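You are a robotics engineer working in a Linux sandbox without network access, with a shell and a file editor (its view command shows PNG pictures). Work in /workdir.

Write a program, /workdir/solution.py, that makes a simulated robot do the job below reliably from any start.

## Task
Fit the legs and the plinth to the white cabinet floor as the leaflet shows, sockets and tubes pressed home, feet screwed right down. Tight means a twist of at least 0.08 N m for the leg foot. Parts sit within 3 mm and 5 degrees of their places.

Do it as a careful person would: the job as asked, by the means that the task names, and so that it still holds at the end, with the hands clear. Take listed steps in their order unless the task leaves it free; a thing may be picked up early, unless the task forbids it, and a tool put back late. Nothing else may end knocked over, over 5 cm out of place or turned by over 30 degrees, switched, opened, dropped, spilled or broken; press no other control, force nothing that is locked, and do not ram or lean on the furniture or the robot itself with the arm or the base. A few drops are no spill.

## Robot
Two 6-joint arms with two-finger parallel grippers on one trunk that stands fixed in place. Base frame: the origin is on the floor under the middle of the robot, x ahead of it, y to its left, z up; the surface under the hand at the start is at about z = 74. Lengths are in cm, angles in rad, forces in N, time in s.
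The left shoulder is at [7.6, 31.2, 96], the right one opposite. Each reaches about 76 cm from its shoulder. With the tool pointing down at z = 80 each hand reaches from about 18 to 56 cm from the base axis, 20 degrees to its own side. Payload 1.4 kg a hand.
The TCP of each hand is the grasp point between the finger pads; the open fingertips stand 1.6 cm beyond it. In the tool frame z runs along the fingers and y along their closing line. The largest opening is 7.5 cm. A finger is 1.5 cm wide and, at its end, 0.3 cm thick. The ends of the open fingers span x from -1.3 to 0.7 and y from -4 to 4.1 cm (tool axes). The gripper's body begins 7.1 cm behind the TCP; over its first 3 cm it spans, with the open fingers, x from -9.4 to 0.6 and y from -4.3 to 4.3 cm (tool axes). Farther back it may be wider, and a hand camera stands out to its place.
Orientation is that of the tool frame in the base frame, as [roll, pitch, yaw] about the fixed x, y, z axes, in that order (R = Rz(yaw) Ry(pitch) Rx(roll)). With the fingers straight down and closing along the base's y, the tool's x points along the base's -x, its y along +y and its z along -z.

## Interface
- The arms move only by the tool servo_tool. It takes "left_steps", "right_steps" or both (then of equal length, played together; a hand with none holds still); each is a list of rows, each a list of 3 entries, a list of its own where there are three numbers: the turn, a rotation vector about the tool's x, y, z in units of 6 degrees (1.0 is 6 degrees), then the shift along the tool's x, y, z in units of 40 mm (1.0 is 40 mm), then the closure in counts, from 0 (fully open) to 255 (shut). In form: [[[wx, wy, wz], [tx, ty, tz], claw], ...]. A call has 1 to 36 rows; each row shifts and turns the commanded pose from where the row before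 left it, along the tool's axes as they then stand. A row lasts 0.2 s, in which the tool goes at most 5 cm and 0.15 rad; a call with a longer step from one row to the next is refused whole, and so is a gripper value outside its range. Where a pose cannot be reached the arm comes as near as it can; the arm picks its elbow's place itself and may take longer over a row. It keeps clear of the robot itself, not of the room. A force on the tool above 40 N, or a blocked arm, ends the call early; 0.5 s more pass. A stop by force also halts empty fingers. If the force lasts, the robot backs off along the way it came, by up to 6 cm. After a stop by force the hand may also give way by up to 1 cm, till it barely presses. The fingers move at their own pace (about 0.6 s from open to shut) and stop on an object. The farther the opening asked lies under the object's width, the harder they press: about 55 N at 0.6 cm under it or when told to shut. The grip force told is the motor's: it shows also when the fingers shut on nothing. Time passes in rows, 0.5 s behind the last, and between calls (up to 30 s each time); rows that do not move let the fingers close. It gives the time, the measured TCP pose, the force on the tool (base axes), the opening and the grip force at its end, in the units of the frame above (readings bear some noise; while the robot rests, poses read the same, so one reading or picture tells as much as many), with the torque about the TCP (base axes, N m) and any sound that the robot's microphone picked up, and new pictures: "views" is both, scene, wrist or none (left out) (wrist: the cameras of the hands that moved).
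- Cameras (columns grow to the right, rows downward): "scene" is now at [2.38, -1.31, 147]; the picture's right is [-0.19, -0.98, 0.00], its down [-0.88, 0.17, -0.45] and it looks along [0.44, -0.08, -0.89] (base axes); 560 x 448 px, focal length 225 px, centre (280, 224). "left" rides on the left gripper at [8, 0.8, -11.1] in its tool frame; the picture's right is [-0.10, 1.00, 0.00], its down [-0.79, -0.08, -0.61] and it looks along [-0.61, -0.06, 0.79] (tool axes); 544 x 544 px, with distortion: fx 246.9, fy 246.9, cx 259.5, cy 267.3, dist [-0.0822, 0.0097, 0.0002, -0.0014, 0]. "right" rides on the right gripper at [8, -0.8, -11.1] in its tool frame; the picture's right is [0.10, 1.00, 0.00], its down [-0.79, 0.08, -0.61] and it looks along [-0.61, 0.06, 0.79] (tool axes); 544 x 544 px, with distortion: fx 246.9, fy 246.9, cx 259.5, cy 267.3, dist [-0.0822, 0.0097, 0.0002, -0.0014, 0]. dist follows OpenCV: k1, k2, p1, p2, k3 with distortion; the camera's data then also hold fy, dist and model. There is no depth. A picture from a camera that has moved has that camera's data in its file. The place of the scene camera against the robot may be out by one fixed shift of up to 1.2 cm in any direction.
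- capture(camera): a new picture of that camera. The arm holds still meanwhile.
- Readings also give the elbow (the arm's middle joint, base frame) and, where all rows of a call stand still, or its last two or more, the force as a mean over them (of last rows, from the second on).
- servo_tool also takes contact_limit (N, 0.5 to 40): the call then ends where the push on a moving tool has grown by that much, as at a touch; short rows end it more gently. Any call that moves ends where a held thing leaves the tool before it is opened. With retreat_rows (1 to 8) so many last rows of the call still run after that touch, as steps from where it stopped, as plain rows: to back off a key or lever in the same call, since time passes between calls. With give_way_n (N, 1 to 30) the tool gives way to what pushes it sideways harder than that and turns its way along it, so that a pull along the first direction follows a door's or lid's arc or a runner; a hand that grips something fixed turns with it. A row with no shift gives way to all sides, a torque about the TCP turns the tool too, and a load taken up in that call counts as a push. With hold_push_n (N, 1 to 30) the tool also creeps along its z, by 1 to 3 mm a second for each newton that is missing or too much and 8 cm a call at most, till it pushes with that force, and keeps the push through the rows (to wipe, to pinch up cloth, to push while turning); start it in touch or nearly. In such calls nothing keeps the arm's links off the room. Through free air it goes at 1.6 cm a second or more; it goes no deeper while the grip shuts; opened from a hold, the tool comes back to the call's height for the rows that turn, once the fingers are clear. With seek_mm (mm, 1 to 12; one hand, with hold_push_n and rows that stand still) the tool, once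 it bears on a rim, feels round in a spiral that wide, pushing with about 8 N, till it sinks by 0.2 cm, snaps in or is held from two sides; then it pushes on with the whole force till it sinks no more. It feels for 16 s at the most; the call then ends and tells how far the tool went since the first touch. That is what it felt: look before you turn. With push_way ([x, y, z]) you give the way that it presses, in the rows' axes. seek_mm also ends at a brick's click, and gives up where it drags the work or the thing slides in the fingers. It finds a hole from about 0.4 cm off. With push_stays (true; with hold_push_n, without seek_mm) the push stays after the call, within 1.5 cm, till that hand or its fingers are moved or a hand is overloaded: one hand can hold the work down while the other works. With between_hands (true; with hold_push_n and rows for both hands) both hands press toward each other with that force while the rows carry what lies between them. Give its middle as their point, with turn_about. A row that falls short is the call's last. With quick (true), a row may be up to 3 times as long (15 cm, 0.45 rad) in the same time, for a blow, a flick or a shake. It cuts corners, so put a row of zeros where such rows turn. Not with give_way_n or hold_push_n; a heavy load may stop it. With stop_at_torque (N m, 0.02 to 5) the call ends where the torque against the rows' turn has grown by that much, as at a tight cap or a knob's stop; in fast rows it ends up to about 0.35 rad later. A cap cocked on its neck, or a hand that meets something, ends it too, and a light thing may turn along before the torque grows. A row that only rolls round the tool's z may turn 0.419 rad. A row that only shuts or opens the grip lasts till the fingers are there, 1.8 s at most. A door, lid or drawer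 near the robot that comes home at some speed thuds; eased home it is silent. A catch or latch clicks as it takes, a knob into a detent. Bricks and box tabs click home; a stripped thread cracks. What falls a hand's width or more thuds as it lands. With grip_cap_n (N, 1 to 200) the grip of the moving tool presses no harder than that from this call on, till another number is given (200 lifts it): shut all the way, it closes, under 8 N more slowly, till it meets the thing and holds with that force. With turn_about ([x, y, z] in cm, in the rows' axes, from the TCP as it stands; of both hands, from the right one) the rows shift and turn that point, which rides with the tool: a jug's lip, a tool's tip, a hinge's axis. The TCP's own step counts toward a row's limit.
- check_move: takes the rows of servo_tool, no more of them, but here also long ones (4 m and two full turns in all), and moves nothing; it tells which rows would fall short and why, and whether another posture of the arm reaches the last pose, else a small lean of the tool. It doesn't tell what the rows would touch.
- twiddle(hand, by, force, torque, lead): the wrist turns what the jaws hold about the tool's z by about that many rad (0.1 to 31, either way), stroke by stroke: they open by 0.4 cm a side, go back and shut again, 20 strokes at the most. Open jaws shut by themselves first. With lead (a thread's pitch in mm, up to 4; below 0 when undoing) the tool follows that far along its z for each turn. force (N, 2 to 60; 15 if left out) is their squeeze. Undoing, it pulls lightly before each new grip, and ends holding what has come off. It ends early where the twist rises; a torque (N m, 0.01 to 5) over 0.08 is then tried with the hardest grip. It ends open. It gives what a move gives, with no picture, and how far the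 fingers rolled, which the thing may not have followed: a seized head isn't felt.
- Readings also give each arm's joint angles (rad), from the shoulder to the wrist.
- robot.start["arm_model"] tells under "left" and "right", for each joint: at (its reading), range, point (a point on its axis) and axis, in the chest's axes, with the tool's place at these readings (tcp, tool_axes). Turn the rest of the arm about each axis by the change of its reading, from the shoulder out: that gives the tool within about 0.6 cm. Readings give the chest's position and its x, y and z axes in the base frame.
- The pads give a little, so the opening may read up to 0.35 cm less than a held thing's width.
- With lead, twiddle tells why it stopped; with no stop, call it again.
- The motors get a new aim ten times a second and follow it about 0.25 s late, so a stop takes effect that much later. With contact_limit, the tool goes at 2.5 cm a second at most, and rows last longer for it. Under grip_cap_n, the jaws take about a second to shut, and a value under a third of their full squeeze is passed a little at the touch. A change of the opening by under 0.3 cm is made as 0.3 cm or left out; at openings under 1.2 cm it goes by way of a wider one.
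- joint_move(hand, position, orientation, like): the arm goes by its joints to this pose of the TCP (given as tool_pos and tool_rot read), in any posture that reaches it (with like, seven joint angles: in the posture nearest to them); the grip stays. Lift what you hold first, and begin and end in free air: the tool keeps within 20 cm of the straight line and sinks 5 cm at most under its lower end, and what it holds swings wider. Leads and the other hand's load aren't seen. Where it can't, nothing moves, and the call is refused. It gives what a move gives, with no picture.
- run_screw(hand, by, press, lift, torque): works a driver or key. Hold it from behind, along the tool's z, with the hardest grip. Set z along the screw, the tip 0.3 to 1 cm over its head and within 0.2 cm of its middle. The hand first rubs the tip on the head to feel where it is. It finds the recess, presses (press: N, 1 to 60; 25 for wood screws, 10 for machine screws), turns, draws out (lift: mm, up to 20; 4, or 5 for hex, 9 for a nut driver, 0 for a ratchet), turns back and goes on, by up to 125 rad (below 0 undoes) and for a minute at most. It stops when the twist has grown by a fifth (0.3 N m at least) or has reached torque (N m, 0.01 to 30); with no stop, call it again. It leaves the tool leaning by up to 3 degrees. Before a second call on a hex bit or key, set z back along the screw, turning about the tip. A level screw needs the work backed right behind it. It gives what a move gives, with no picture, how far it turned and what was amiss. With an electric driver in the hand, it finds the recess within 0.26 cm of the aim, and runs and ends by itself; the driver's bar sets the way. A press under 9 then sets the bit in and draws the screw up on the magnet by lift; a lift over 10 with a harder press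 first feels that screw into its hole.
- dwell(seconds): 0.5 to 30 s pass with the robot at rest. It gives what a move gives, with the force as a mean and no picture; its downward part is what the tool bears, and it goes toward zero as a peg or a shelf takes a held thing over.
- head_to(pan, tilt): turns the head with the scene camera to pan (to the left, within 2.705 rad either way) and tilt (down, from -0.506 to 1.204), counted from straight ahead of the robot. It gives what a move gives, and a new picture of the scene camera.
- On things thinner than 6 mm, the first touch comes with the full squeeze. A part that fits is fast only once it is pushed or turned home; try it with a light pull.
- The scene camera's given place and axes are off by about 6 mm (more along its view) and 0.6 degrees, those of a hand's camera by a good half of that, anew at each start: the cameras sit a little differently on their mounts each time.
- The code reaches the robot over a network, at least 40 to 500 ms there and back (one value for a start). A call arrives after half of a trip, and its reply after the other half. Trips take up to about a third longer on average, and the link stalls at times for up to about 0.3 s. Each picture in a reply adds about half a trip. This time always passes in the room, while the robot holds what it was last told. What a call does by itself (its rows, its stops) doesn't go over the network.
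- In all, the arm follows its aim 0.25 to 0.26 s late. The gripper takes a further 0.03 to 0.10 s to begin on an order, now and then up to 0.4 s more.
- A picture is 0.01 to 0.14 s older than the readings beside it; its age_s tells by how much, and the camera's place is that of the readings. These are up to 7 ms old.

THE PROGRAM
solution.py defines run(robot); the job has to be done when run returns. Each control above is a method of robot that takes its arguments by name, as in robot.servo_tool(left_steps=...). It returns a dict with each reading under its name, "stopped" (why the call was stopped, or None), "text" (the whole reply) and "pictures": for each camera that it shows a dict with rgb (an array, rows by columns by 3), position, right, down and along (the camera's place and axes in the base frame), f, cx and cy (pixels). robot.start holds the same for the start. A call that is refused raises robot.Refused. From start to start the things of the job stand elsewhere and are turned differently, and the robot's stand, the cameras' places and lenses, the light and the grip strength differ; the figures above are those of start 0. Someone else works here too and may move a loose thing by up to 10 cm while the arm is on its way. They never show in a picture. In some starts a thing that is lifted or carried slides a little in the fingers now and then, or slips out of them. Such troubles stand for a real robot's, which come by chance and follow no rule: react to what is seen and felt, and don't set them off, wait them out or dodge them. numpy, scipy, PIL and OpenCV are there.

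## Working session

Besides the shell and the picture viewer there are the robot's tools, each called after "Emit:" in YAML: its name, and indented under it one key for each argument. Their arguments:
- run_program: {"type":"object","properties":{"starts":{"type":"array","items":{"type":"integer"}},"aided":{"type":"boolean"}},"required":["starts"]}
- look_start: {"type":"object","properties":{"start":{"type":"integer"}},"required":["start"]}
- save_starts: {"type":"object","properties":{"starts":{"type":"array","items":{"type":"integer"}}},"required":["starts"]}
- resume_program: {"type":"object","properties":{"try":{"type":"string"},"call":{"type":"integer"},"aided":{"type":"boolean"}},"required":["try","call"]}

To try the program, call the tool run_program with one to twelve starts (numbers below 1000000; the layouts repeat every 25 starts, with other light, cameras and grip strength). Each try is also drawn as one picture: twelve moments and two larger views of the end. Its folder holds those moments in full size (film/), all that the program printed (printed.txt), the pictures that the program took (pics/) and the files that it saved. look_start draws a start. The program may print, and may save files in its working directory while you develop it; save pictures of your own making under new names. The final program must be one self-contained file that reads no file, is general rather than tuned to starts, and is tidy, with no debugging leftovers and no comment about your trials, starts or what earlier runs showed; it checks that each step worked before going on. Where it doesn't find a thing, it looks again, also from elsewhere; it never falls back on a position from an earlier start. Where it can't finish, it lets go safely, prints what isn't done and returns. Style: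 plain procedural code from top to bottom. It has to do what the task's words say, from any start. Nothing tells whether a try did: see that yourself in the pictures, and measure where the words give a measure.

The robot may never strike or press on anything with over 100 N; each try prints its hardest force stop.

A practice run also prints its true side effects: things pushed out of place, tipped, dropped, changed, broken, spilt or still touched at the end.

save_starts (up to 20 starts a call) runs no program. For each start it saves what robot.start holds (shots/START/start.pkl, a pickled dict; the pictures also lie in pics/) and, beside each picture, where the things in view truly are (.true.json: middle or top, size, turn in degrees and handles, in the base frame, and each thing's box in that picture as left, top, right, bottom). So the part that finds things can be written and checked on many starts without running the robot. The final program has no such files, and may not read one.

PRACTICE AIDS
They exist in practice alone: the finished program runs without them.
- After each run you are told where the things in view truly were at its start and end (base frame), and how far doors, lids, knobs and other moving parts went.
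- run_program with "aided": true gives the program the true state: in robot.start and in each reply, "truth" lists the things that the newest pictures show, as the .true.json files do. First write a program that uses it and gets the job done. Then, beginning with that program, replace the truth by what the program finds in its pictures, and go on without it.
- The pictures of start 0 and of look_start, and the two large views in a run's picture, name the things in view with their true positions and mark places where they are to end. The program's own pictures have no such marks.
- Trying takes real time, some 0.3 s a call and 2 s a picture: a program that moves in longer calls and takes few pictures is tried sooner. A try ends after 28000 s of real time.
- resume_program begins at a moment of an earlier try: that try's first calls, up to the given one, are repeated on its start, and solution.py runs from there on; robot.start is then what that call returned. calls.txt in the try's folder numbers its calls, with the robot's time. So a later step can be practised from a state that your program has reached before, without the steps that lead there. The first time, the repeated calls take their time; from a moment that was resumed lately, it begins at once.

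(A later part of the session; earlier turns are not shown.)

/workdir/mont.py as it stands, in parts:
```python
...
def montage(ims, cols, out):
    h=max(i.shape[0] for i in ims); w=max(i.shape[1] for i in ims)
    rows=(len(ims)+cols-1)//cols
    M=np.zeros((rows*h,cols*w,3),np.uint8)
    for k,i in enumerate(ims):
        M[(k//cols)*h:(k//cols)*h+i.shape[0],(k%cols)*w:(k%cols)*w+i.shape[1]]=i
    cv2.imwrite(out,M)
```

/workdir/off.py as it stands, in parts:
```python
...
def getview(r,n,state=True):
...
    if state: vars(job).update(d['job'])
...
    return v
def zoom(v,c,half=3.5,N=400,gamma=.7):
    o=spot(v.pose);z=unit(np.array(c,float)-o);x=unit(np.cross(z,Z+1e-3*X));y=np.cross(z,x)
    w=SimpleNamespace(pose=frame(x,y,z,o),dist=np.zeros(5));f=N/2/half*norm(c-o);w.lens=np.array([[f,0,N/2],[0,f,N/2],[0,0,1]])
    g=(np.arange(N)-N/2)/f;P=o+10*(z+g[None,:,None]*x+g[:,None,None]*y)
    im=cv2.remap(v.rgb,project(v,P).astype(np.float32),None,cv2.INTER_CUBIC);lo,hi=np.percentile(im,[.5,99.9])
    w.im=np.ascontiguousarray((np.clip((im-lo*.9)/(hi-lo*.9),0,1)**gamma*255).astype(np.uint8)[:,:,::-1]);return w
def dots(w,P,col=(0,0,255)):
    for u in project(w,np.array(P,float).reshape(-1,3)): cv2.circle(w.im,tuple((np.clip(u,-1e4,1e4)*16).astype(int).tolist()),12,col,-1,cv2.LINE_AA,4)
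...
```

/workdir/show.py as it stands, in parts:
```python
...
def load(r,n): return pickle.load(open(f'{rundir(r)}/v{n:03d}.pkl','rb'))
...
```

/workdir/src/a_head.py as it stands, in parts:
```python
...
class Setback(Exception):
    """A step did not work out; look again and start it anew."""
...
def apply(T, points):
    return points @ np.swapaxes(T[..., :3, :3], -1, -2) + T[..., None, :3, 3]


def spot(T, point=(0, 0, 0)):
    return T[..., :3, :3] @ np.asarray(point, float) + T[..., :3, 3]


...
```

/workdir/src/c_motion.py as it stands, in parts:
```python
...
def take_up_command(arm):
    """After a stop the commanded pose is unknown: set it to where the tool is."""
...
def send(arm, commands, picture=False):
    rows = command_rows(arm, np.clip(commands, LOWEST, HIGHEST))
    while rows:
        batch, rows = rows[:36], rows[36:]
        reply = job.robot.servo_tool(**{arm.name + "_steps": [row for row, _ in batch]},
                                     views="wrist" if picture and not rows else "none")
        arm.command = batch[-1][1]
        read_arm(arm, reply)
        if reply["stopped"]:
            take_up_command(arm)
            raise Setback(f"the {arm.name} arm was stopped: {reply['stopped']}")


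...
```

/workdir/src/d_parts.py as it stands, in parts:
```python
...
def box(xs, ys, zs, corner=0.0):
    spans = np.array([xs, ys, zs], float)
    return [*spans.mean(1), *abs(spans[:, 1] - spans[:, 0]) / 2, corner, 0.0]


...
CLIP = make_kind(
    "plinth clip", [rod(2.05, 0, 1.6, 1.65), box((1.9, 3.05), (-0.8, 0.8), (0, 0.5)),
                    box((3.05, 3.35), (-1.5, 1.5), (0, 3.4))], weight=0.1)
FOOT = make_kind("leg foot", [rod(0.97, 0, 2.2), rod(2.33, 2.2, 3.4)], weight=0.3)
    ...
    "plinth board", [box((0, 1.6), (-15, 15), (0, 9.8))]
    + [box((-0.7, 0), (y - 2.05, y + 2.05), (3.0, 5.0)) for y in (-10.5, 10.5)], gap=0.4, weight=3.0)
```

```bash
cd /workdir && cat src/e_camera.py src/f_fit.py exp/dev.py exp/boot.py off.py build.py show.py
```

```text
# ---------------------------------------------------------------- cameras

def make_view(picture, pose):
    lens = np.array([[picture["f"], 0, picture["cx"]],
                     [0, picture.get("fy", picture["f"]), picture["cy"]], [0, 0, 1]])
    rgb = np.asarray(picture["rgb"], np.float32)
    free = np.zeros(rgb.shape[:2], np.float32)
    free[3:-3, 3:-3] = 1
    return SimpleNamespace(rgb=rgb, smooth=cv2.GaussianBlur(rgb, (0, 0), 0.6), free=free, pose=pose, arm=None,
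                           lens=lens, dist=np.asarray(picture.get("dist", np.zeros(5)), float))


def project(view, points, pose=None):
    """Pixels of points; those behind the camera or far outside its field land far off."""
    pose = view.pose if pose is None else pose
    local = (points - spot(pose)) @ pose[:3, :3]
    x, y = np.moveaxis(np.clip(local[..., :2] / np.maximum(local[..., 2:], 1e-3), -3, 3), -1, 0)
    k1, k2, p1, p2, k3 = view.dist
    r2 = x * x + y * y
    radial = 1 + r2 * (k1 + r2 * (k2 + r2 * k3))
    bent = np.stack([x * radial + 2 * p1 * x * y + p2 * (r2 + 2 * x * x),
                     y * radial + 2 * p2 * x * y + p1 * (r2 + 2 * y * y)], -1)
    return bent * np.diag(view.lens)[:2] + view.lens[:2, 2]


def rays(view, pixels):
    flat = cv2.undistortPointsIter(np.array(pixels, float).reshape(-1, 1, 2), view.lens, view.dist,
                                   None, None, (cv2.TERM_CRITERIA_COUNT, 20, 0))[:, 0]
    return unit(np.c_[flat, np.ones(len(flat))]) @ view.pose[:3, :3].T


def sample(image, pixels):
    """Values of an image at pixels given as (rows, columns, 2); zero outside it."""
    return cv2.remap(image, np.ascontiguousarray(pixels, np.float32), None, cv2.INTER_LINEAR)


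def plane_grid(xs, ys, z):
    return np.stack(np.broadcast_arrays(xs[:, None], ys[None], z), -1)


def warmth(rgb):
    """High on wood, about zero on white, grey and black, whatever the shade."""
    return (rgb[..., 0] - rgb[..., 2]) / (rgb[..., 0] + rgb[..., 2] + 10)


def find_floor(view):
    """The pose of the cabinet floor in the base frame: a white board with wood all round."""
    cell = 0.25
    grid = plane_grid(np.arange(10, 95, cell), np.arange(-60, 60, cell), TABLE_HEIGHT + FLOOR_TOP)
    top = sample(view.rgb, project(view, grid))
    white = np.log(top[..., 2] + 10) - 3 * warmth(top)
    around = plane_grid(np.arange(-80, 81) * cell, np.arange(-80, 81) * cell, 0)
    best = (0.35, None)
    for yaw in np.arange(-20, 20.1, 0.5) * DEG:
        outside = (abs(apply(turn(Z, -yaw), around))[..., :2] - FLOOR_HALF).max(-1)
        pattern = (np.clip(-outside / 0.3, -1, 1) * (abs(outside) < 2.5)).astype(np.float32)
        band = (abs(outside) < 2.5).astype(np.float32)
        pattern -= band * pattern.sum() / band.sum()
        match = cv2.matchTemplate(white, pattern / (band.sum() / 2), cv2.TM_CCORR)
        _, score, _, (j, i) = cv2.minMaxLoc(match)
        if score > best[0]:
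            best = (score, shift(grid[i + 80, j + 80] - FLOOR_TOP * Z) @ turn(Z, yaw))
    return best[1]


def dark_dots(view):
    """Middles and areas of the small dark dots on white."""
    smooth = cv2.GaussianBlur(view.rgb, (0, 0), 0.8)
    grey = smooth.mean(2)
    ground = cv2.morphologyEx(grey, cv2.MORPH_CLOSE, np.ones((31, 31)))
    shade = grey / (ground + 1)
    count, labels, stats, _ = cv2.connectedComponentsWithStats((shade < 0.7).astype(np.uint8))
    dots = []
    for label in range(1, count):
        x, y, w, h, area = stats[label]
        if not 6 <= area <= 900 or area < 0.45 * w * h or min(x, y) < 4 or max(x + w, y + h) > len(grey) - 4:
            continue
        box = np.s_[y - 4:y + h + 4, x - 4:x + w + 4]
        dot = cv2.dilate((labels[box] == label).astype(np.uint8), np.ones((3, 3)))
        ring = cv2.dilate(dot, np.ones((5, 5))) > cv2.dilate(dot, np.ones((3, 3)))
        level = np.median(grey[box][ring])
        if level < 60 or grey[box][ring].min() < 0.82 * level or warmth(smooth[box][ring].mean(0)) > 0.13:
            continue
        weight = np.clip((0.9 - grey[box] / level) / 0.35, 0, 1) * dot
        rows, columns = np.mgrid[box]
        if weight.sum() > 3:
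            dots.append([np.average(columns, weights=weight), np.average(rows, weights=weight), area])
    return np.array(dots).reshape(-1, 3)


def match_holes(view, slack):
    """Pair dots with the floor's holes; the camera may point off by slack."""
    dots = dark_dots(view)
    if len(dots) < 2:
        return dots[:0, :2], HOLES[:0]
    seen = rays(view, dots[:, :2])
    far = norm(HOLES - spot(view.pose), axis=1)
    expected = unit(HOLES - spot(view.pose))
    sides = [project(view, HOLES + HOLE_RADIUS * d) - project(view, HOLES) for d in (X, Y)]
    areas = np.pi * abs(sides[0][:, 0] * sides[1][:, 1] - sides[0][:, 1] * sides[1][:, 0])
    alike = abs(np.log((dots[:, 2:] + 8) / (1.15 * areas + 8))) < 0.4 + 2 * slack
    i, j = np.nonzero(alike & (norm(seen[:, None] - expected, axis=2) < slack))
    if not len(i):
        return dots[:0, :2], HOLES[:0]
    rolls = np.linspace(-0.5, 0.5, 7)[:, None] * slack
    turns = (turn(expected[j], rolls) @ turn(np.cross(seen[i], expected[j]))).reshape(-1, 4, 4)
    misses = norm(apply(turns, seen)[:, :, None] - expected, axis=3) * far + 99 * ~alike
    reach = min(0.3 + 8 * slack, 1.8)
    misses = misses[np.maximum(0, 1 - misses.min(1) / reach).sum(1).argmax()]
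    found = misses.min(0) < reach
    return dots[misses.argmin(0)[found], :2], HOLES[found]


def calibrate(arm, view):
    """Refine the arm's errors, and this view's pose, on the holes that it shows."""
    _, rates = jacobian(lambda e: step_to(view.pose, camera_pose(arm, e)), arm.errors)
    jitter = np.diag(np.r_[np.full(3, 0.04), np.full(3, 0.1 * DEG)] ** 2)
    doubt = rates @ arm.doubt @ rates.T + jitter
    slack = 0.02 + 2 * np.sqrt(np.trace(doubt[3:, 3:]) + np.trace(doubt[:3, :3]) / 900)
    pixels, holes = match_holes(view, slack)
    while len(holes) >= (9 if slack > 0.15 else 3):
        step = np.zeros(6)
        for _ in range(4):
            miss, slope = jacobian(
                lambda s: (project(view, holes, nudged(view.pose, s)) - pixels).ravel() / 0.25, step)
            known = slope.T @ slope + inv(doubt)
            step -= np.linalg.solve(known, slope.T @ miss + inv(doubt) @ step)
        miss = norm(miss.reshape(-1, 2), axis=1)
        if miss.max() < 2.5:
            if step @ inv(doubt) @ step < 40:
                gain = arm.doubt @ rates.T @ inv(doubt)
                arm.errors = arm.errors + gain @ step
                arm.doubt = arm.doubt - gain @ (doubt - inv(known)) @ gain.T
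                arm.q = true_angles(arm, arm.errors)
            view.pose = nudged(view.pose, step)
            return len(holes)
        keep = miss < miss.max()
        pixels, holes = pixels[keep], holes[keep]
    return 0


def hand_view(arm):
    """The picture that came with the last move, or else a new one."""
    if arm.name not in arm.reply["pictures"] or arm.reply is job.robot.start:
        send(arm, [arm.command], picture=True)
    view = make_view(arm.reply["pictures"].pop(arm.name), camera_pose(arm, arm.errors))
    view.arm = arm
    view.holes = calibrate(arm, view)
    view.tool = view.pose @ inv(nudged(arm.mount, arm.errors[12:18]))
    return view


# ---------------------------------------------------------------- fitting shapes to pictures

def in_sight(view, points, ignore=()):
    """Which points lie in the picture, with neither the hand nor a known thing before them."""
    clear = sample(view.free, project(view, points)[None])[0] > 0.99
    eye = spot(view.pose)
    for thing in job.things:
        if thing.sure and not any(thing is other for other in ignore) and clear.any():
            into = inv(thing.pose)
            middle = spot(thing.pose, thing.kind.middle)
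            if norm(np.cross(unit(points - eye), middle - eye), axis=1).min() < thing.kind.size:
                clear &= ~blocked(thing.kind.shape, apply(into, points), spot(into, eye))
    return clear


def contrast(change, level):
    """How surely a change of colour per pixel is an edge, from 0 to 1."""
    power = np.mean(change ** 2, -1)
    return power / (power + (0.8 + 0.012 * level.mean(-1)) ** 2)


def edge_peaks(view, pixels, normals, reach):
    """Offsets and strengths of the picture's edges along each normal."""
    offsets = np.arange(-reach - 1, reach + 2)
    colours = sample(view.smooth, pixels[:, None] + offsets[:, None] * normals[:, None])
    along = normals[:, None, ::-1] * [1.2, -1.2]
    for sign in (-1, 1):
        colours += sample(view.smooth, pixels[:, None] + offsets[:, None] * normals[:, None] + sign * along)
    change = np.gradient(colours / 3, axis=1)
    size = norm(change, axis=2)
    before, here, after = size[:, :-2], size[:, 1:-1], size[:, 2:]
    fine = np.clip((after - before) / (2 * np.maximum(2 * here - before - after, 1e-6)), -0.5, 0.5)
    strength = contrast(change, colours / 3)[:, 1:-1] * (here >= before) * (here > after)
    return offsets[1:-1] + fine, strength


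def fit(view, kind, pose, spread, ignore=()):
    """Fit a part's edges to a picture. The rows of spread are the steps by which it may be off.

    Gives the pose, the share of the edges in sight that were found, and their length in cm.
    """
    amounts = np.zeros(len(spread))
    for stage in range(3):
        now = nudged(pose, amounts @ spread)
        edges = outline(kind, spot(inv(now), spot(view.pose)))
        edges = edges[in_sight(view, apply(now, edges[:, :3]), ignore)]
        if len(edges) < 12:
            return pose, 0.0, 0.0
        pixels, rates = jacobian(lambda a: project(view, apply(nudged(pose, a @ spread), edges[:, :3])), amounts)
        along = project(view, apply(now, edges[:, :3] + 0.01 * edges[:, 3:])) - pixels
        normals = unit(along)[:, ::-1] * [1, -1]
        slope = np.einsum("na,nak->nk", normals, rates)
        sight = unit(spot(inv(now), spot(view.pose)) - edges[:, :3])
        lengths = kind.gap * norm(np.cross(edges[:, 3:], sight), axis=1)
        reach = int(np.clip(2.5 * norm(slope, axis=1).max(), 4, 40)) if stage == 0 else 5
        offsets, strength = edge_peaks(view, pixels, normals, reach)
        blur = max(1.3, reach / 10)
        steps = np.zeros((1, len(spread)))
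        if stage == 0:
            field = cv2.GaussianBlur(strength, (0, 1), blur) * blur * 2.5
            trials = np.random.default_rng(0).normal(size=(1500, len(spread))) * np.linspace(0, 1.3, 1500)[:, None] ** 0.4
            columns = np.clip(np.rint(trials @ slope.T).astype(int) + reach, 0, 2 * reach)
            merit = np.minimum(field, 1)[np.arange(len(edges)), columns] @ lengths - 0.1 * np.sum(trials ** 2, 1)
            steps = np.r_[steps, trials[np.argsort(-merit)[:6]]]
        for width in np.geomspace(blur, 0.7, 6):
            miss = offsets - (steps @ slope.T)[..., None]
            pull = strength * np.exp(-0.5 * (miss / width) ** 2)
            share = pull / (pull.sum(2, keepdims=True) + 0.15) * lengths[:, None] * 4
            known = np.einsum("sn,na,nb->sab", share.sum(2), slope, slope) + np.eye(len(spread))
            wanted = np.sum(share * offsets, 2) @ slope - amounts
            steps = np.linalg.solve(known, wanted[..., None])[..., 0]
        found = pull.max(2) @ lengths
        best = np.argmax(found - 0.1 * np.sum((amounts + steps) ** 2, 1))
        amounts = amounts + steps[best]
    return nudged(pose, amounts @ spread), found[best] / lengths.sum(), lengths.sum()



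# ======== dev harness
import pickle, time, os
np.set_printoptions(precision=2, suppress=True, linewidth=200)
DEV = SimpleNamespace(n=0, tag='', truth=[], F=None, clock=0, calls=0)
class Spy:
    def __init__(s, r):
        s.r = r; s.start = r.start; s.Refused = r.Refused; s.note(r.start)
    def note(s, out):
        if 'clock' in out: DEV.clock = out['clock']
        if out.get('truth') is not None:
            DEV.truth = out['truth']
            for t in DEV.truth:
                if DEV.F is None and t['name'] == 'plinth board': DEV.F = np.array([t['centre'][0] + .5, t['centre'][1] + 41.6, 74])
    def __getattr__(s, k):
        f = getattr(s.r, k)
        def g(**kw):
            DEV.calls += 1
            out = f(**kw); s.note(out)
            for key in out:
                if 'sound' in key or 'heard' in key: print(f'      [{DEV.calls}] {key}: {out[key]}')
            return out
        return g
def truth(name):
    return [(np.array(t['centre']) - DEV.F, t['yaw'], t['tilt']) for t in DEV.truth if name in t['name']]
def near_truth(name, p):
    L = truth(name)
    return min(L, key=lambda t: norm(t[0] - p)) if L else None
def dump(view):
    d = dict(rgb=view.rgb.astype(np.uint8), pose=view.pose, lens=view.lens, dist=view.dist, tag=DEV.tag, truth=DEV.truth, F=DEV.F, call=DEV.calls)
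    if view.arm: d.update(hand=view.arm.name, tool=view.tool, opening=view.arm.opening, holes=view.holes)
    d['job'] = {k: v for k, v in vars(job).items() if k != 'robot'}
    keep = [a.reply for a in job.arms]
    for a in job.arms: a.reply = {k: v for k, v in a.reply.items() if k != 'pictures'}
    pickle.dump(d, open(f'v{DEV.n:03d}.pkl', 'wb')); DEV.n += 1
    for a, r in zip(job.arms, keep): a.reply = r
_hand_view = hand_view
def hand_view(arm):
    v = _hand_view(arm); dump(v); return v
def aim(arm,p,tilt=0,side=0,roll=0,az=None):
    p=np.array(p,float);d=p-spot(shoulder_pose(arm));az=np.arctan2(d[1],d[0]) if az is None else az*DEG
    return shift(p)@turn(Z,az)@turn(Y,-tilt*DEG)@turn(X,side*DEG)@turn(Z,roll*DEG)@DOWN
def go(arm,T,pic=False,say=False):
    q=posture(arm,T)
    if np.isnan(q).any(): print('unreachable',spot(T));return False
    follow(arm,swing_path(arm.q,q),picture=pic)
    if say: print(arm.name,'err',(arm.q-q)*1000,step_to(T,tool_pose(arm))[:3]*10)
    return True
def park(arm): follow(arm,swing_path(arm.q,np.array([arm.side*1.5,.2,-.1,1.3,0,0])),rest=0)
def boot(robot):
    job.robot=Spy(robot);job.arms=[make_arm('left',1),make_arm('right',-1)]
    for a in job.arms: park(a)
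    p=job.robot.capture(camera='scene')['pictures']['scene'];v=make_view(p,given_camera(p));F=find_floor(v);v.pose=inv(F)@v.pose;dump(v)
    for a in job.arms:
        a.shoulder=inv(F)@a.root
        for p,t,s,r in [([0,0,20],10,0,0),([-4,0,14],20,15,70),([-4,0,14],20,-15,-70),([-4,a.side*6,10],40,0,0)]:
            while np.isnan(posture(a,aim(a,p,t,s,r))).any(): p=np.array(p)+unit((spot(a.shoulder)-p)*[1,1,0])
            go(a,aim(a,p,t,s,r),True,True);v=hand_view(a);print('   holes',v.holes,a.errors[:6]/DEG,a.errors[6:9],a.errors[12:15],np.sqrt(np.diag(a.doubt))[12:15])
        park(a)
    return job.arms
import build,pickle,json,time,sys,glob
from show import load,rundir,img,montage
exec(build.source())
np.set_printoptions(precision=2,suppress=True,linewidth=200)
def getview(r,n,state=True):
    d=load(r,n);K=d['lens'];v=make_view(dict(rgb=d['rgb'],f=K[0,0],cx=K[0,2],cy=K[1,2],dist=d['dist']),d['pose']);v.d=d
    if state: vars(job).update(d['job'])
    if 'hand' in d: v.arm=[a for a in d['job']['arms'] if a.name==d['hand']][0];v.tool=d['tool'];v.holes=d['holes'];'mask_hand' in globals() and mask_hand(v)
    return v
def zoom(v,c,half=3.5,N=400,gamma=.7):
    o=spot(v.pose);z=unit(np.array(c,float)-o);x=unit(np.cross(z,Z+1e-3*X));y=np.cross(z,x)
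    w=SimpleNamespace(pose=frame(x,y,z,o),dist=np.zeros(5));f=N/2/half*norm(c-o);w.lens=np.array([[f,0,N/2],[0,f,N/2],[0,0,1]])
    g=(np.arange(N)-N/2)/f;P=o+10*(z+g[None,:,None]*x+g[:,None,None]*y)
    im=cv2.remap(v.rgb,project(v,P).astype(np.float32),None,cv2.INTER_CUBIC);lo,hi=np.percentile(im,[.5,99.9])
    w.im=np.ascontiguousarray((np.clip((im-lo*.9)/(hi-lo*.9),0,1)**gamma*255).astype(np.uint8)[:,:,::-1]);return w
def dots(w,P,col=(0,0,255)):
    for u in project(w,np.array(P,float).reshape(-1,3)): cv2.circle(w.im,tuple((np.clip(u,-1e4,1e4)*16).astype(int).tolist()),12,col,-1,cv2.LINE_AA,4)
def ortho(v,z,x0,x1,y0,y1,ppc,grid=5):
    xs=np.arange(x1,x0,-1/ppc);ys=np.arange(y1,y0,-1/ppc)
    im=sample(v.rgb,project(v,plane_grid(xs,ys,z)));im=np.ascontiguousarray(((im/255).clip(0,1)**.75*255).astype(np.uint8)[:,:,::-1])
    for x in np.arange(np.ceil(x0/grid)*grid,x1,grid):
        cv2.putText(im,'%g'%x,(0,int((x1-x)*ppc)+4),0,.35,(255,0,0))
        for y in np.arange(np.ceil(y0/grid)*grid,y1,grid): cv2.circle(im,(int(round((y1-y)*ppc)),int(round((x1-x)*ppc))),1,(0,0,255),-1)
    for y in np.arange(np.ceil(y0/grid)*grid,y1,grid): cv2.putText(im,'%g'%y,(int((y1-y)*ppc)-10,10),0,.35,(255,0,0))
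    return im

def draw(w,kind,T,col=(0,0,255)): dots(w,apply(T,outline(kind,spot(inv(T),spot(w.pose)))[:,:3]),col)
import sys,glob
def source(extra=()):
    return ''.join(open(f).read() for f in sorted(glob.glob('/workdir/src/*.py'))+list(extra))
if __name__=='__main__':
    extra=(['exp/dev.py']+[a for a in sys.argv[1:] if a!='dev']) if len(sys.argv)>1 else []
    s=source(extra); compile(s,'solution.py','exec'); open('solution.py','w').write(s); print(s.count('\n'),'lines')
import pickle,sys,cv2,glob,numpy as np
from mont import montage
def rundir(r): return sorted(glob.glob(f'/workdir/runs/{r}*'))[-1]
def load(r,n): return pickle.load(open(f'{rundir(r)}/v{n:03d}.pkl','rb'))
def img(r,n,crop=True):
    d=load(r,n);im=d['rgb'][:,:,::-1]
    if 'hand' in d: im=im[::-1,::-1][140 if crop else 0:]
    im=im.copy();cv2.putText(im,f"{n} {d['tag']}",(5,16),0,.5,(0,0,255));return im
if __name__=='__main__':
    montage([img(sys.argv[1],int(n)) for n in sys.argv[2:]],3,'v/a.png')
```

View /workdir/start0/pics/000_scene.png

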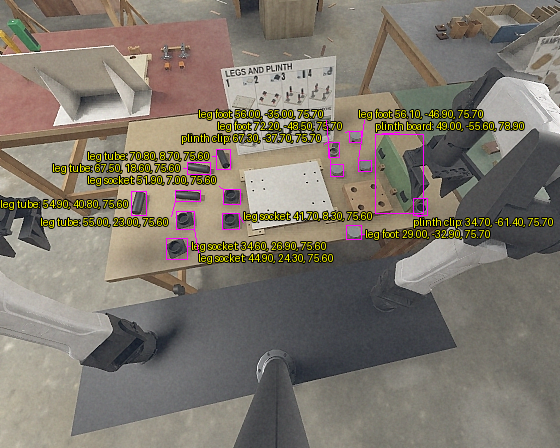

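```bash
cd /workdir && cat mont.py plot.py && cat exp/e5.py && python3 show.py 007 9 14 19 26 30 32 && cat shots/0/*scene*.true.json 2>/dev/null | head -c 1500; ls shots/0 shots/0/pics runs/007_start10 | head -70
```

```text
import cv2, numpy as np, sys
def montage(ims, cols, out):
    h=max(i.shape[0] for i in ims); w=max(i.shape[1] for i in ims)
    rows=(len(ims)+cols-1)//cols
    M=np.zeros((rows*h,cols*w,3),np.uint8)
    for k,i in enumerate(ims):
        M[(k//cols)*h:(k//cols)*h+i.shape[0],(k%cols)*w:(k%cols)*w+i.shape[1]]=i
    cv2.imwrite(out,M)
import cv2,numpy as np
from mont import montage
COL=[(200,0,0),(0,140,0),(0,0,220),(0,150,200),(160,0,160),(150,150,0),(80,80,80)]
def plot(series,title='',W=420,H=280,dots=False):
    im=np.full((H,W,3),255,np.uint8)
    xs=np.concatenate([np.asarray(s[0],float) for s in series]);ys=np.concatenate([np.asarray(s[1],float) for s in series])
    x0,x1,y0,y1=np.nanmin(xs),np.nanmax(xs),np.nanmin(ys),np.nanmax(ys)
    x1+=1e-9;y1+=1e-9
    X=lambda x:int(50+(x-x0)/(x1-x0)*(W-60));Y=lambda y:int(H-20-(y-y0)/(y1-y0)*(H-40))
    for t in np.linspace(0,1,5):
        y=y0+t*(y1-y0);x=x0+t*(x1-x0)
        cv2.line(im,(50,Y(y)),(W,Y(y)),(225,225,225));cv2.putText(im,'%.3g'%y,(0,Y(y)+4),0,0.4,(0,0,0))
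        cv2.line(im,(X(x),20),(X(x),H-20),(225,225,225));cv2.putText(im,'%.3g'%x,(X(x)-20,H-5),0,0.4,(0,0,0))
    for k,s in enumerate(series):
        pts=np.array([(X(a),Y(b)) for a,b in zip(s[0],s[1]) if np.isfinite(a+b)],np.int32)
        if not dots: cv2.polylines(im,[pts],False,COL[k%7],1,cv2.LINE_AA)
        for p in pts: cv2.circle(im,tuple(map(int,p)),2 if dots else 1,COL[k%7],-1)
    cv2.putText(im,title,(60,14),0,0.5,(0,0,0))
    return im
def run(robot):
    L,R=boot(robot)
    def shot(a,T,tag):
        if go(a,T,True,True): DEV.tag=tag;v=hand_view(a);print('  ',DEV.n-1,tag,v.holes)
    F=DEV.F
    def P(x,y,z): return np.array([x,y,74+z])-F
    go(R,aim(R,P(45,-28,20),20))
    shot(R,aim(R,P(50,-31,7),5),'clip')
    shot(R,aim(R,P(46,-31,6),35),'clip')
    shot(R,aim(R,P(48,-24,6),45),'foot')
    shot(R,aim(R,P(48,-31,8),10,az=-70),'clip')
    shot(R,aim(R,P(48,-28,7),40,az=-70),'clip')
    go(R,aim(R,P(45,-28,20),20))
    shot(R,aim(R,P(32,-38,13),0),'slot')
    shot(R,aim(R,P(36,-39,13),-10),'slot')
    shot(R,aim(R,P(29,-44,13),0,az=-90),'slot')
    shot(R,aim(R,P(29,-34,13),20,az=-90),'slot')
    shot(R,aim(R,P(29,-36,7),35,az=-90),'slot')
    go(R,aim(R,P(35,-28,20),20))
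    go(R,aim(R,P(45,-12,12),0,az=0))
    go(L,aim(L,P(45,12,25),40))
    shot(L,aim(L,P(45,3,17),55,az=-80),'grip')
    for yaw in (-70,-30,40,90,130):
        go(R,aim(R,P(45,-12,12),0,az=yaw));DEV.tag='grip';hand_view(L)
    set_fingers(R,0,4);go(R,aim(R,P(45,-12,12),0,az=90));hand_view(L);set_fingers(R,7.5,4)
    go(R,aim(R,P(35,-28,20),20));park(R)
    for y,z,x in [(18,20,70),(2,20,68),(16,9,66),(2,9,65)]: shot(L,aim(L,P(x,y,z),62),'leaflet')
    go(L,aim(L,P(45,12,25),40))
    shot(L,aim(L,P(52,25,13),5),'tube')
    shot(L,aim(L,P(47,25,12),30),'tube')
    shot(L,aim(L,P(33,23,7),0),'socket')
    shot(L,aim(L,P(29,23,7),40),'socket')
    shot(L,aim(L,P(29,30,6),45,az=45),'socket')
runs/007_start10:
calls.txt
film
film.png
pics
printed.txt
solution.py
v000.pkl
v001.pkl
v002.pkl
v003.pkl
v004.pkl
v005.pkl
v006.pkl
v007.pkl
v008.pkl
v009.pkl
v010.pkl
v011.pkl
v012.pkl
v013.pkl
v014.pkl
v015.pkl
v016.pkl
v017.pkl
v018.pkl
v019.pkl
v020.pkl
v021.pkl
v022.pkl
v023.pkl
v024.pkl
v025.pkl
v026.pkl
v027.pkl
v028.pkl
v029.pkl
v030.pkl
v031.pkl
v032.pkl
v033.pkl
v034.pkl

shots/0:
pics
start.pkl

shots/0/pics:
000_left.json
000_left.png
000_left.true.json
000_right.json
000_right.png
000_right.true.json
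000_scene.json
000_scene.png
000_scene.true.json
```

View /workdir/v/a.png

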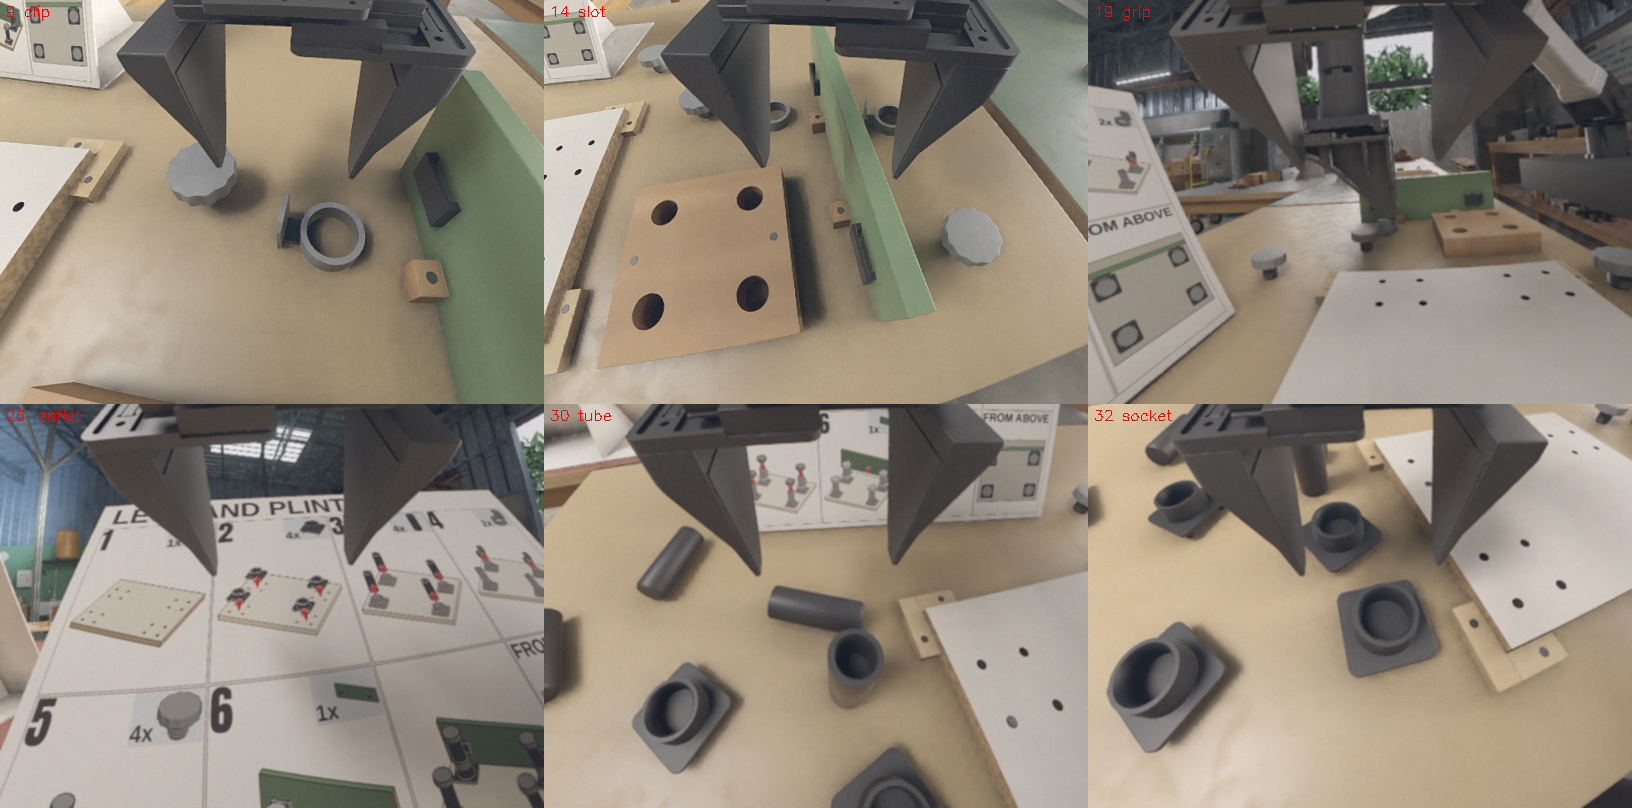

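```bash
cd /workdir && cat > t.py <<'E'
import json,numpy as np,glob
for s in range(25):
    th={}
    for f in glob.glob(f'shots/{s}/pics/*.true.json'):
        d=json.load(open(f))
        if s==0 and 'scene' in f: print(str(d)[:600])
        L=d if isinstance(d,list) else d.get('things',d)
        for t in L: th[(t['name'],tuple(t['centre']))]=t
    pl=[t for t in th.values() if t['name']=='plinth board']
    F=np.array(pl[0]['centre'])[:2]+[.5,41.6] if pl else None
    print(s,'F',F,len(th))
    for n in ('socket','tube','clip','foot'):
        print('   ',n,' '.join('(%.0f,%.0f,%.1f|%.0f,%.0f)'%(*t['centre'][:2],t['centre'][2]-74,t['yaw'],t['tilt']) for t in th.values() if n in t['name']))
E
python3 t.py
```

```text
{'time_s': 0.0, 'things': [{'name': 'plinth clip', 'centre': [67.3, -37.7, 75.7], 'size': [4.1, 5.4, 3.4], 'yaw': -117.0, 'tilt': 0, 'foot_top_z': [74.0, 77.4], 'box': [328, 142, 339, 157]}, {'name': 'plinth clip', 'centre': [34.7, -61.4, 75.7], 'size': [4.1, 5.4, 3.4], 'yaw': -113.0, 'tilt': 0, 'foot_top_z': [74.0, 77.4], 'box': [413, 198, 427, 215]}, {'name': 'plinth board', 'centre': [49.0, -55.6, 78.9], 'size': [30.0, 2.3, 9.8], 'yaw': -180.0, 'tilt': 0, 'foot_top_z': [74.0, 83.8], 'box': [375, 134, 423, 213]}, {'name': 'leg socket', 'centre': [41.7, 8.3, 75.6], 'size': [5.8, 5.8, 3.1], 'y
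0 F [ 49.5 -14. ] 15
    socket (42,8,1.6|178,0) (35,27,1.6|19,0) (52,7,1.6|-13,0) (45,24,1.6|9,0)
    tube (71,9,1.6|13,90) (68,19,1.6|-112,90) (55,23,1.6|-106,90) (55,41,1.6|173,90)
    clip (67,-38,1.7|-117,0) (35,-61,1.7|-113,0)
    foot (72,-48,1.7|37,0) (56,-47,1.7|102,0) (29,-33,1.7|-47,0) (56,-35,1.7|52,0)
1 F [44.5  1. ] 16
    socket (34,27,1.6|-88,0) (34,37,1.6|-104,0) (45,22,1.6|109,0) (43,36,1.6|163,0)
    tube (57,25,1.6|61,90) (59,30,1.6|27,90) (51,38,1.6|94,90) (60,42,1.6|76,90)
    clip (26,-24,1.7|168,0) (63,-20,1.7|139,0)
    foot (52,-28,1.7|95,0) (44,-51,1.7|-95,0) (27,-14,1.7|9,0) (46,-26,1.7|-154,58)
2 F [49.5 -4. ] 16
    socket (35,24,1.6|-11,0) (46,38,1.6|142,0) (47,16,1.6|-14,0) (43,28,1.6|3,0)
    tube (54,22,1.6|87,90) (66,24,1.6|41,90) (61,32,1.6|134,90) (66,46,1.6|40,90)
    clip (69,-12,1.7|-175,0) (66,-36,1.7|-105,0)
    foot (49,-53,1.7|129,0) (57,-26,1.7|-152,0) (29,-34,1.7|60,0) (53,-39,1.7|-98,0)
3 F [ 44.5 -14. ] 16
    socket (30,10,1.6|58,0) (30,20,1.6|-94,0) (46,14,1.6|176,0) (41,24,1.6|96,0)
    tube (63,10,1.6|45,90) (54,10,1.6|-73,90) (57,20,1.6|150,90) (44,35,1.6|-57,90)
    clip (54,-38,1.7|24,0) (62,-47,1.7|-69,0)
    foot (48,-47,1.7|-168,0) (27,-42,1.7|-33,56) (27,-35,1.7|170,0) (52,-65,1.7|-64,0)
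4 F [44.5 -9. ] 15
    socket (27,5,1.6|-78,1) (34,19,1.6|22,0) (50,13,1.6|157,0) (45,22,1.6|-95,0)
    tube (60,15,1.6|3,90) (53,22,4.2|-94,0) (54,27,4.2|-81,0) (39,30,4.2|-53,0)
    clip (58,-34,1.7|-179,0) (54,-41,1.7|-110,0)
    foot (64,-26,1.7|74,0) (46,-36,1.7|-96,58) (24,-42,1.7|171,0)
5 F [44.5 -9. ] 16
    socket (28,16,1.6|-1,0) (30,30,1.6|-78,0) (41,18,1.6|1,0) (47,29,1.6|-52,0)
    tube (63,14,1.6|20,90) (52,19,4.2|-106,0) (59,23,1.6|133,90) (63,31,1.6|150,90)
    clip (47,-32,1.7|-156,0) (57,-41,1.7|79,0)
    foot (63,-13,1.7|-116,0) (29,-59,1.7|140,0) (27,-41,1.7|125,58) (38,-62,1.7|57,0)
6 F [ 44.5 -14. ] 16
    socket (30,12,1.6|-171,0) (30,20,1.6|27,0) (40,9,1.6|-107,0) (39,21,1.6|-8,0)
    tube (51,6,1.6|-23,90) (72,5,1.6|165,90) (64,19,1.6|-59,90) (49,20,1.6|171,90)
    clip (50,-41,1.7|76,0) (24,-41,1.7|151,0)
    foot (52,-49,1.7|-127,0) (43,-66,1.7|130,0) (38,-51,2.0|3,18) (26,-32,1.7|-58,0)
7 F [ 54.5 -14. ] 15
    socket (38,14,1.6|56,0) (46,31,1.6|-40,0) (48,9,1.6|-107,0) (47,20,1.6|-93,0)
    tube (74,10,1.6|-141,90) (64,11,1.6|154,90) (81,20,1.6|112,90) (56,30,1.6|178,90)
    clip (55,-69,1.7|0,0) (74,-50,1.7|-155,0)
    foot (61,-42,1.7|86,0) (38,-33,1.7|-8,0) (36,-17,1.7|-10,0) (36,-48,1.7|-141,0)
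8 F [44.5 -4. ] 16
    socket (30,17,1.6|36,0) (31,32,1.6|-39,0) (41,16,1.6|10,0) (45,41,1.6|50,0)
    tube (66,16,1.6|-74,90) (56,22,1.6|90,90) (43,25,1.6|27,90) (55,32,1.6|-173,90)
    clip (63,-35,1.7|90,0) (63,-26,1.7|127,0)
    foot (47,-40,1.7|53,0) (26,-24,1.7|-161,56) (33,-42,1.7|-25,58) (60,-52,1.7|155,0)
9 F [ 39.5 -14. ] 16
    socket (28,13,1.6|-162,0) (28,26,1.6|20,0) (38,10,1.6|56,0) (39,26,1.6|-65,0)
    tube (52,10,4.2|-71,0) (48,15,4.2|-90,0) (48,24,1.6|-116,90) (34,36,1.6|-42,90)
    clip (65,-40,1.7|51,0) (45,-42,1.7|25,0)
    foot (34,-33,1.7|150,58) (35,-46,2.5|-90,0) (22,-31,1.7|22,0) (28,-46,2.5|-90,0)
10 F [39.5  1. ] 16
    socket (31,23,1.6|-96,0) (32,37,1.6|-142,0) (40,24,1.6|-67,0) (48,37,1.6|138,0)
    tube (54,26,1.6|-113,90) (48,24,4.2|-80,0) (63,41,1.6|159,90) (54,52,1.6|-155,90)
    clip (44,-48,1.7|-18,0) (48,-33,1.7|-8,0)
    foot (28,-50,1.7|-59,0) (63,-16,1.7|160,0) (51,-25,1.7|115,0) (21,-11,1.7|-75,0)
11 F [49.5 -4. ] 16
    socket (40,26,1.6|-52,0) (43,43,1.6|-140,0) (45,16,1.6|16,0) (53,35,1.6|112,0)
    tube (78,21,1.6|-9,90) (63,21,1.6|125,90) (63,31,1.6|113,90) (67,42,1.6|148,90)
    clip (56,-36,1.7|70,0) (32,-29,1.7|28,0)
    foot (45,-29,2.5|-90,0) (32,-38,1.7|61,58) (29,-12,1.7|157,0) (32,-22,1.7|-76,0)
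12 F [ 39.5 -19. ] 15
    socket (24,10,1.6|55,0) (27,27,1.6|-30,0) (38,5,1.6|-177,0) (44,24,1.6|106,0)
    tube (50,6,1.6|-160,90) (51,14,1.6|13,90) (60,23,1.6|-167,90) (46,32,1.6|24,90)
    clip (24,-69,1.7|-102,0) (54,-50,1.7|-2,0)
    foot (45,-39,1.7|79,0) (33,-38,1.7|-140,58) (22,-24,1.7|86,0)
13 F [ 39.5 -14. ] 16
    socket (24,9,1.6|-20,0) (30,33,1.6|-32,0) (37,11,1.6|-160,0) (29,21,1.6|151,0)
    tube (48,10,1.6|174,90) (50,15,4.2|-95,0) (45,22,1.6|18,90) (53,34,1.6|60,90)
    clip (48,-39,1.7|35,0) (56,-47,1.7|-112,0)
    foot (22,-29,1.7|171,0) (41,-46,1.7|19,58) (21,-35,1.7|-160,58) (25,-62,1.7|9,0)
14 F [ 49.5 -14. ] 15
    socket (33,11,1.6|25,0) (40,25,1.6|112,0) (43,6,1.6|-170,0) (52,25,1.6|33,0)
    tube (53,8,1.6|-180,90) (58,16,4.2|-94,0) (65,11,1.6|-174,90) (64,22,1.6|-71,90)
    clip (68,-16,1.7|-8,0) (55,-47,1.7|28,0)
    foot (63,-37,1.7|1,0) (31,-25,1.7|48,0) (66,-47,1.7|-14,0)
15 F [44.5 -4. ] 16
    socket (34,17,1.6|-51,0) (36,42,1.6|98,0) (42,21,1.6|-89,0) (38,30,1.6|-5,0)
    tube (51,17,1.6|100,90) (63,20,4.2|-84,0) (63,34,1.6|-153,90) (52,29,1.6|158,90)
    clip (62,2,1.7|169,0) (54,-38,1.7|153,0)
    foot (49,-25,1.7|21,0) (60,-26,1.7|-126,0) (27,-30,1.7|-67,58) (46,-39,1.7|-79,58)
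16 F [ 54.5 -14. ] 15
    socket (42,10,1.6|149,0) (40,22,1.6|-159,0) (58,7,1.6|-120,0) (49,28,1.6|176,0)
    tube (70,8,1.6|-18,90) (72,21,1.6|78,90) (55,20,1.6|-167,90) (56,32,1.6|113,90)
    clip (58,-37,1.7|148,0) (77,-39,1.7|-82,0)
    foot (50,-39,2.5|-90,0) (36,-12,1.7|-106,0) (36,-36,1.7|-171,58) (56,-48,1.7|108,0)
17 F [ 49.5 -14. ] 16
    socket (39,13,1.6|-26,0) (34,24,1.6|131,0) (49,8,1.6|-59,0) (56,29,1.6|-108,0)
    tube (60,8,1.6|160,90) (69,13,4.2|-77,0) (66,27,1.6|76,90) (43,42,1.6|-6,90)
    clip (58,-41,1.7|138,0) (69,-44,1.7|-8,0)
    foot (32,-24,1.7|142,0) (52,-40,1.7|139,58) (40,-66,1.7|-2,0) (31,-37,1.7|-21,0)
18 F [49.5  1. ] 16
    socket (38,26,1.6|21,0) (37,39,1.6|39,0) (47,28,1.6|-93,0) (48,36,1.6|-90,0)
    tube (56,21,1.6|115,90) (62,29,1.6|-173,90) (50,44,1.6|163,90) (65,51,1.6|55,90)
    clip (32,-8,1.7|80,0) (70,-34,1.7|-145,0)
    foot (58,-23,1.7|-155,0) (71,-22,1.7|10,0) (31,-15,1.7|-20,0) (31,-34,1.7|-84,0)
19 F [ 54.5 -14. ] 15
    socket (40,11,1.6|-122,0) (42,30,1.6|-156,0) (54,9,1.6|66,0) (53,21,1.6|69,0)
    tube (70,7,1.6|141,90) (62,17,4.2|-90,0) (61,29,1.6|-79,90) (80,28,1.6|48,90)
    clip (66,-38,1.7|1,0) (80,-38,1.7|46,0)
    foot (51,-33,1.7|-2,58) (34,-12,1.7|-115,0) (34,-33,1.7|134,0) (35,-45,1.7|90,0)
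20 F [49.5 -9. ] 15
    socket (36,20,1.6|-90,0) (34,31,1.6|87,0) (47,15,1.6|-82,0) (56,24,1.6|-54,0)
    tube (59,12,1.6|-33,90) (68,13,1.6|59,90) (73,24,1.6|140,90) (61,33,1.6|173,90)
    clip (30,-39,1.7|-160,0) (68,-26,1.7|-1,0)
    foot (57,-33,1.7|-72,0) (36,-29,1.8|113,51) (67,-42,1.7|-145,0) (41,-62,1.7|-23,0)
21 F [ 44.5 -14. ] 16
    socket (31,16,1.6|-114,0) (29,26,1.6|-164,0) (45,8,1.6|-130,0) (46,19,1.6|103,0)
    tube (56,8,1.6|148,90) (68,12,1.6|155,90) (56,25,1.6|2,90) (51,35,1.6|-170,90)
    clip (41,-65,1.7|-18,0) (51,-43,1.7|-106,0)
    foot (65,-47,1.7|177,0) (41,-33,1.7|-42,58) (26,-39,1.7|-54,0) (55,-34,1.7|5,0)
22 F [ 39.5 -14. ] 15
    socket (26,14,1.6|-156,0) (25,26,1.6|-143,0) (36,10,1.6|-63,0) (35,25,1.6|-79,0)
    tube (62,1,1.6|161,90) (48,10,1.6|54,90) (50,21,1.6|-56,90) (46,32,1.6|24,90)
    clip (58,-34,1.7|15,0) (58,-16,1.7|-173,0)
    foot (40,-39,1.7|-75,56) (22,-31,1.7|-67,0) (28,-46,2.5|-90,0)
23 F [ 44.5 -14. ] 16
    socket (36,10,1.6|161,0) (31,19,1.6|-92,0) (46,10,1.6|69,0) (40,24,1.6|178,0)
    tube (63,3,1.6|-87,90) (61,15,1.6|129,90) (49,23,1.6|-56,90) (71,22,1.6|147,90)
    clip (63,-11,1.7|144,0) (49,-37,1.7|20,0)
    foot (26,-30,1.7|110,0) (60,-43,1.7|-97,0) (56,-36,1.7|-97,0) (46,-67,1.7|-159,0)
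24 F [49.5 -9. ] 16
    socket (36,13,1.6|77,0) (35,23,1.6|139,0) (46,12,1.6|84,0) (45,25,1.6|-97,0)
    tube (61,15,1.6|-97,90) (52,24,1.6|93,90) (63,29,1.6|173,90) (48,34,1.6|31,90)
    clip (64,-57,1.7|53,0) (57,-39,1.7|151,0)
    foot (49,-28,1.7|142,58) (58,-31,1.7|-171,0) (31,-13,1.7|-92,0) (42,-60,1.7|4,0)
```

```bash
cd /workdir && rm -f t[1-8].py cal*.pkl && python3 - <<'E'
import re
s=open('src/d_parts.py').read()
s=s.replace('box((1.9, 3.05), (-0.8, 0.8), (0, 0.5))','box((1.9, 3.05), (-0.9, 0.9), (0, 0.4))').replace('(-1.5, 1.5), (0, 3.4)','(-1.3, 1.3), (0, 3.4)').replace('(3.0, 5.0)','(3.0, 5.2)')
open('src/d_parts.py','w').write(s)
s=open('src/c_motion.py').read()
s=s.replace('''        if reply["stopped"]:
            take_up_command(arm)
            raise Setback(f"the {arm.name} arm was stopped: {reply['stopped']}")''','''        if reply["stopped"] or "out of reach" in reply["text"]:
            take_up_command(arm)
            raise Setback(f"the {arm.name} arm was stopped: {reply['stopped'] or 'out of reach'}")''')
open('src/c_motion.py','w').write(s)
E
cat > t.py <<'E'
from off import *
ims=[]
for n in (9,14,30,32):
    v=getview('007',n)
    for s in (-1,1):
        c=spot(v.tool,[0,s*3.75,0.5]);w=zoom(v,c,2.2,400,.6)
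        P=[[x,s*(3.745+t),z] for x,z,th in [(.6,1.6,.25),(-.8,1.6,.25),(.6,-.6,.6),(0,0,0),(.6,-2,1.1)] for t in (0,th)]
        dots(w,apply(v.tool,np.array(P)));ims.append(w.im)
    print(v.arm.errors[12:18],np.sqrt(np.diag(v.arm.doubt))[12:18])
montage(ims,4,'v/a.png')
E
python3 t.py
```

```text
[-0.2   0.03  0.28 -0.   -0.01  0.  ] [0.07 0.07 0.18 0.   0.   0.01]
[-0.21  0.03  0.22 -0.   -0.01  0.  ] [0.06 0.07 0.13 0.   0.   0.01]
[-0.25 -0.21  0.44  0.   -0.01  0.  ] [0.05 0.07 0.07 0.   0.   0.01]
[-0.24 -0.21  0.44  0.01 -0.01  0.  ] [0.04 0.07 0.06 0.   0.   0.01]
```

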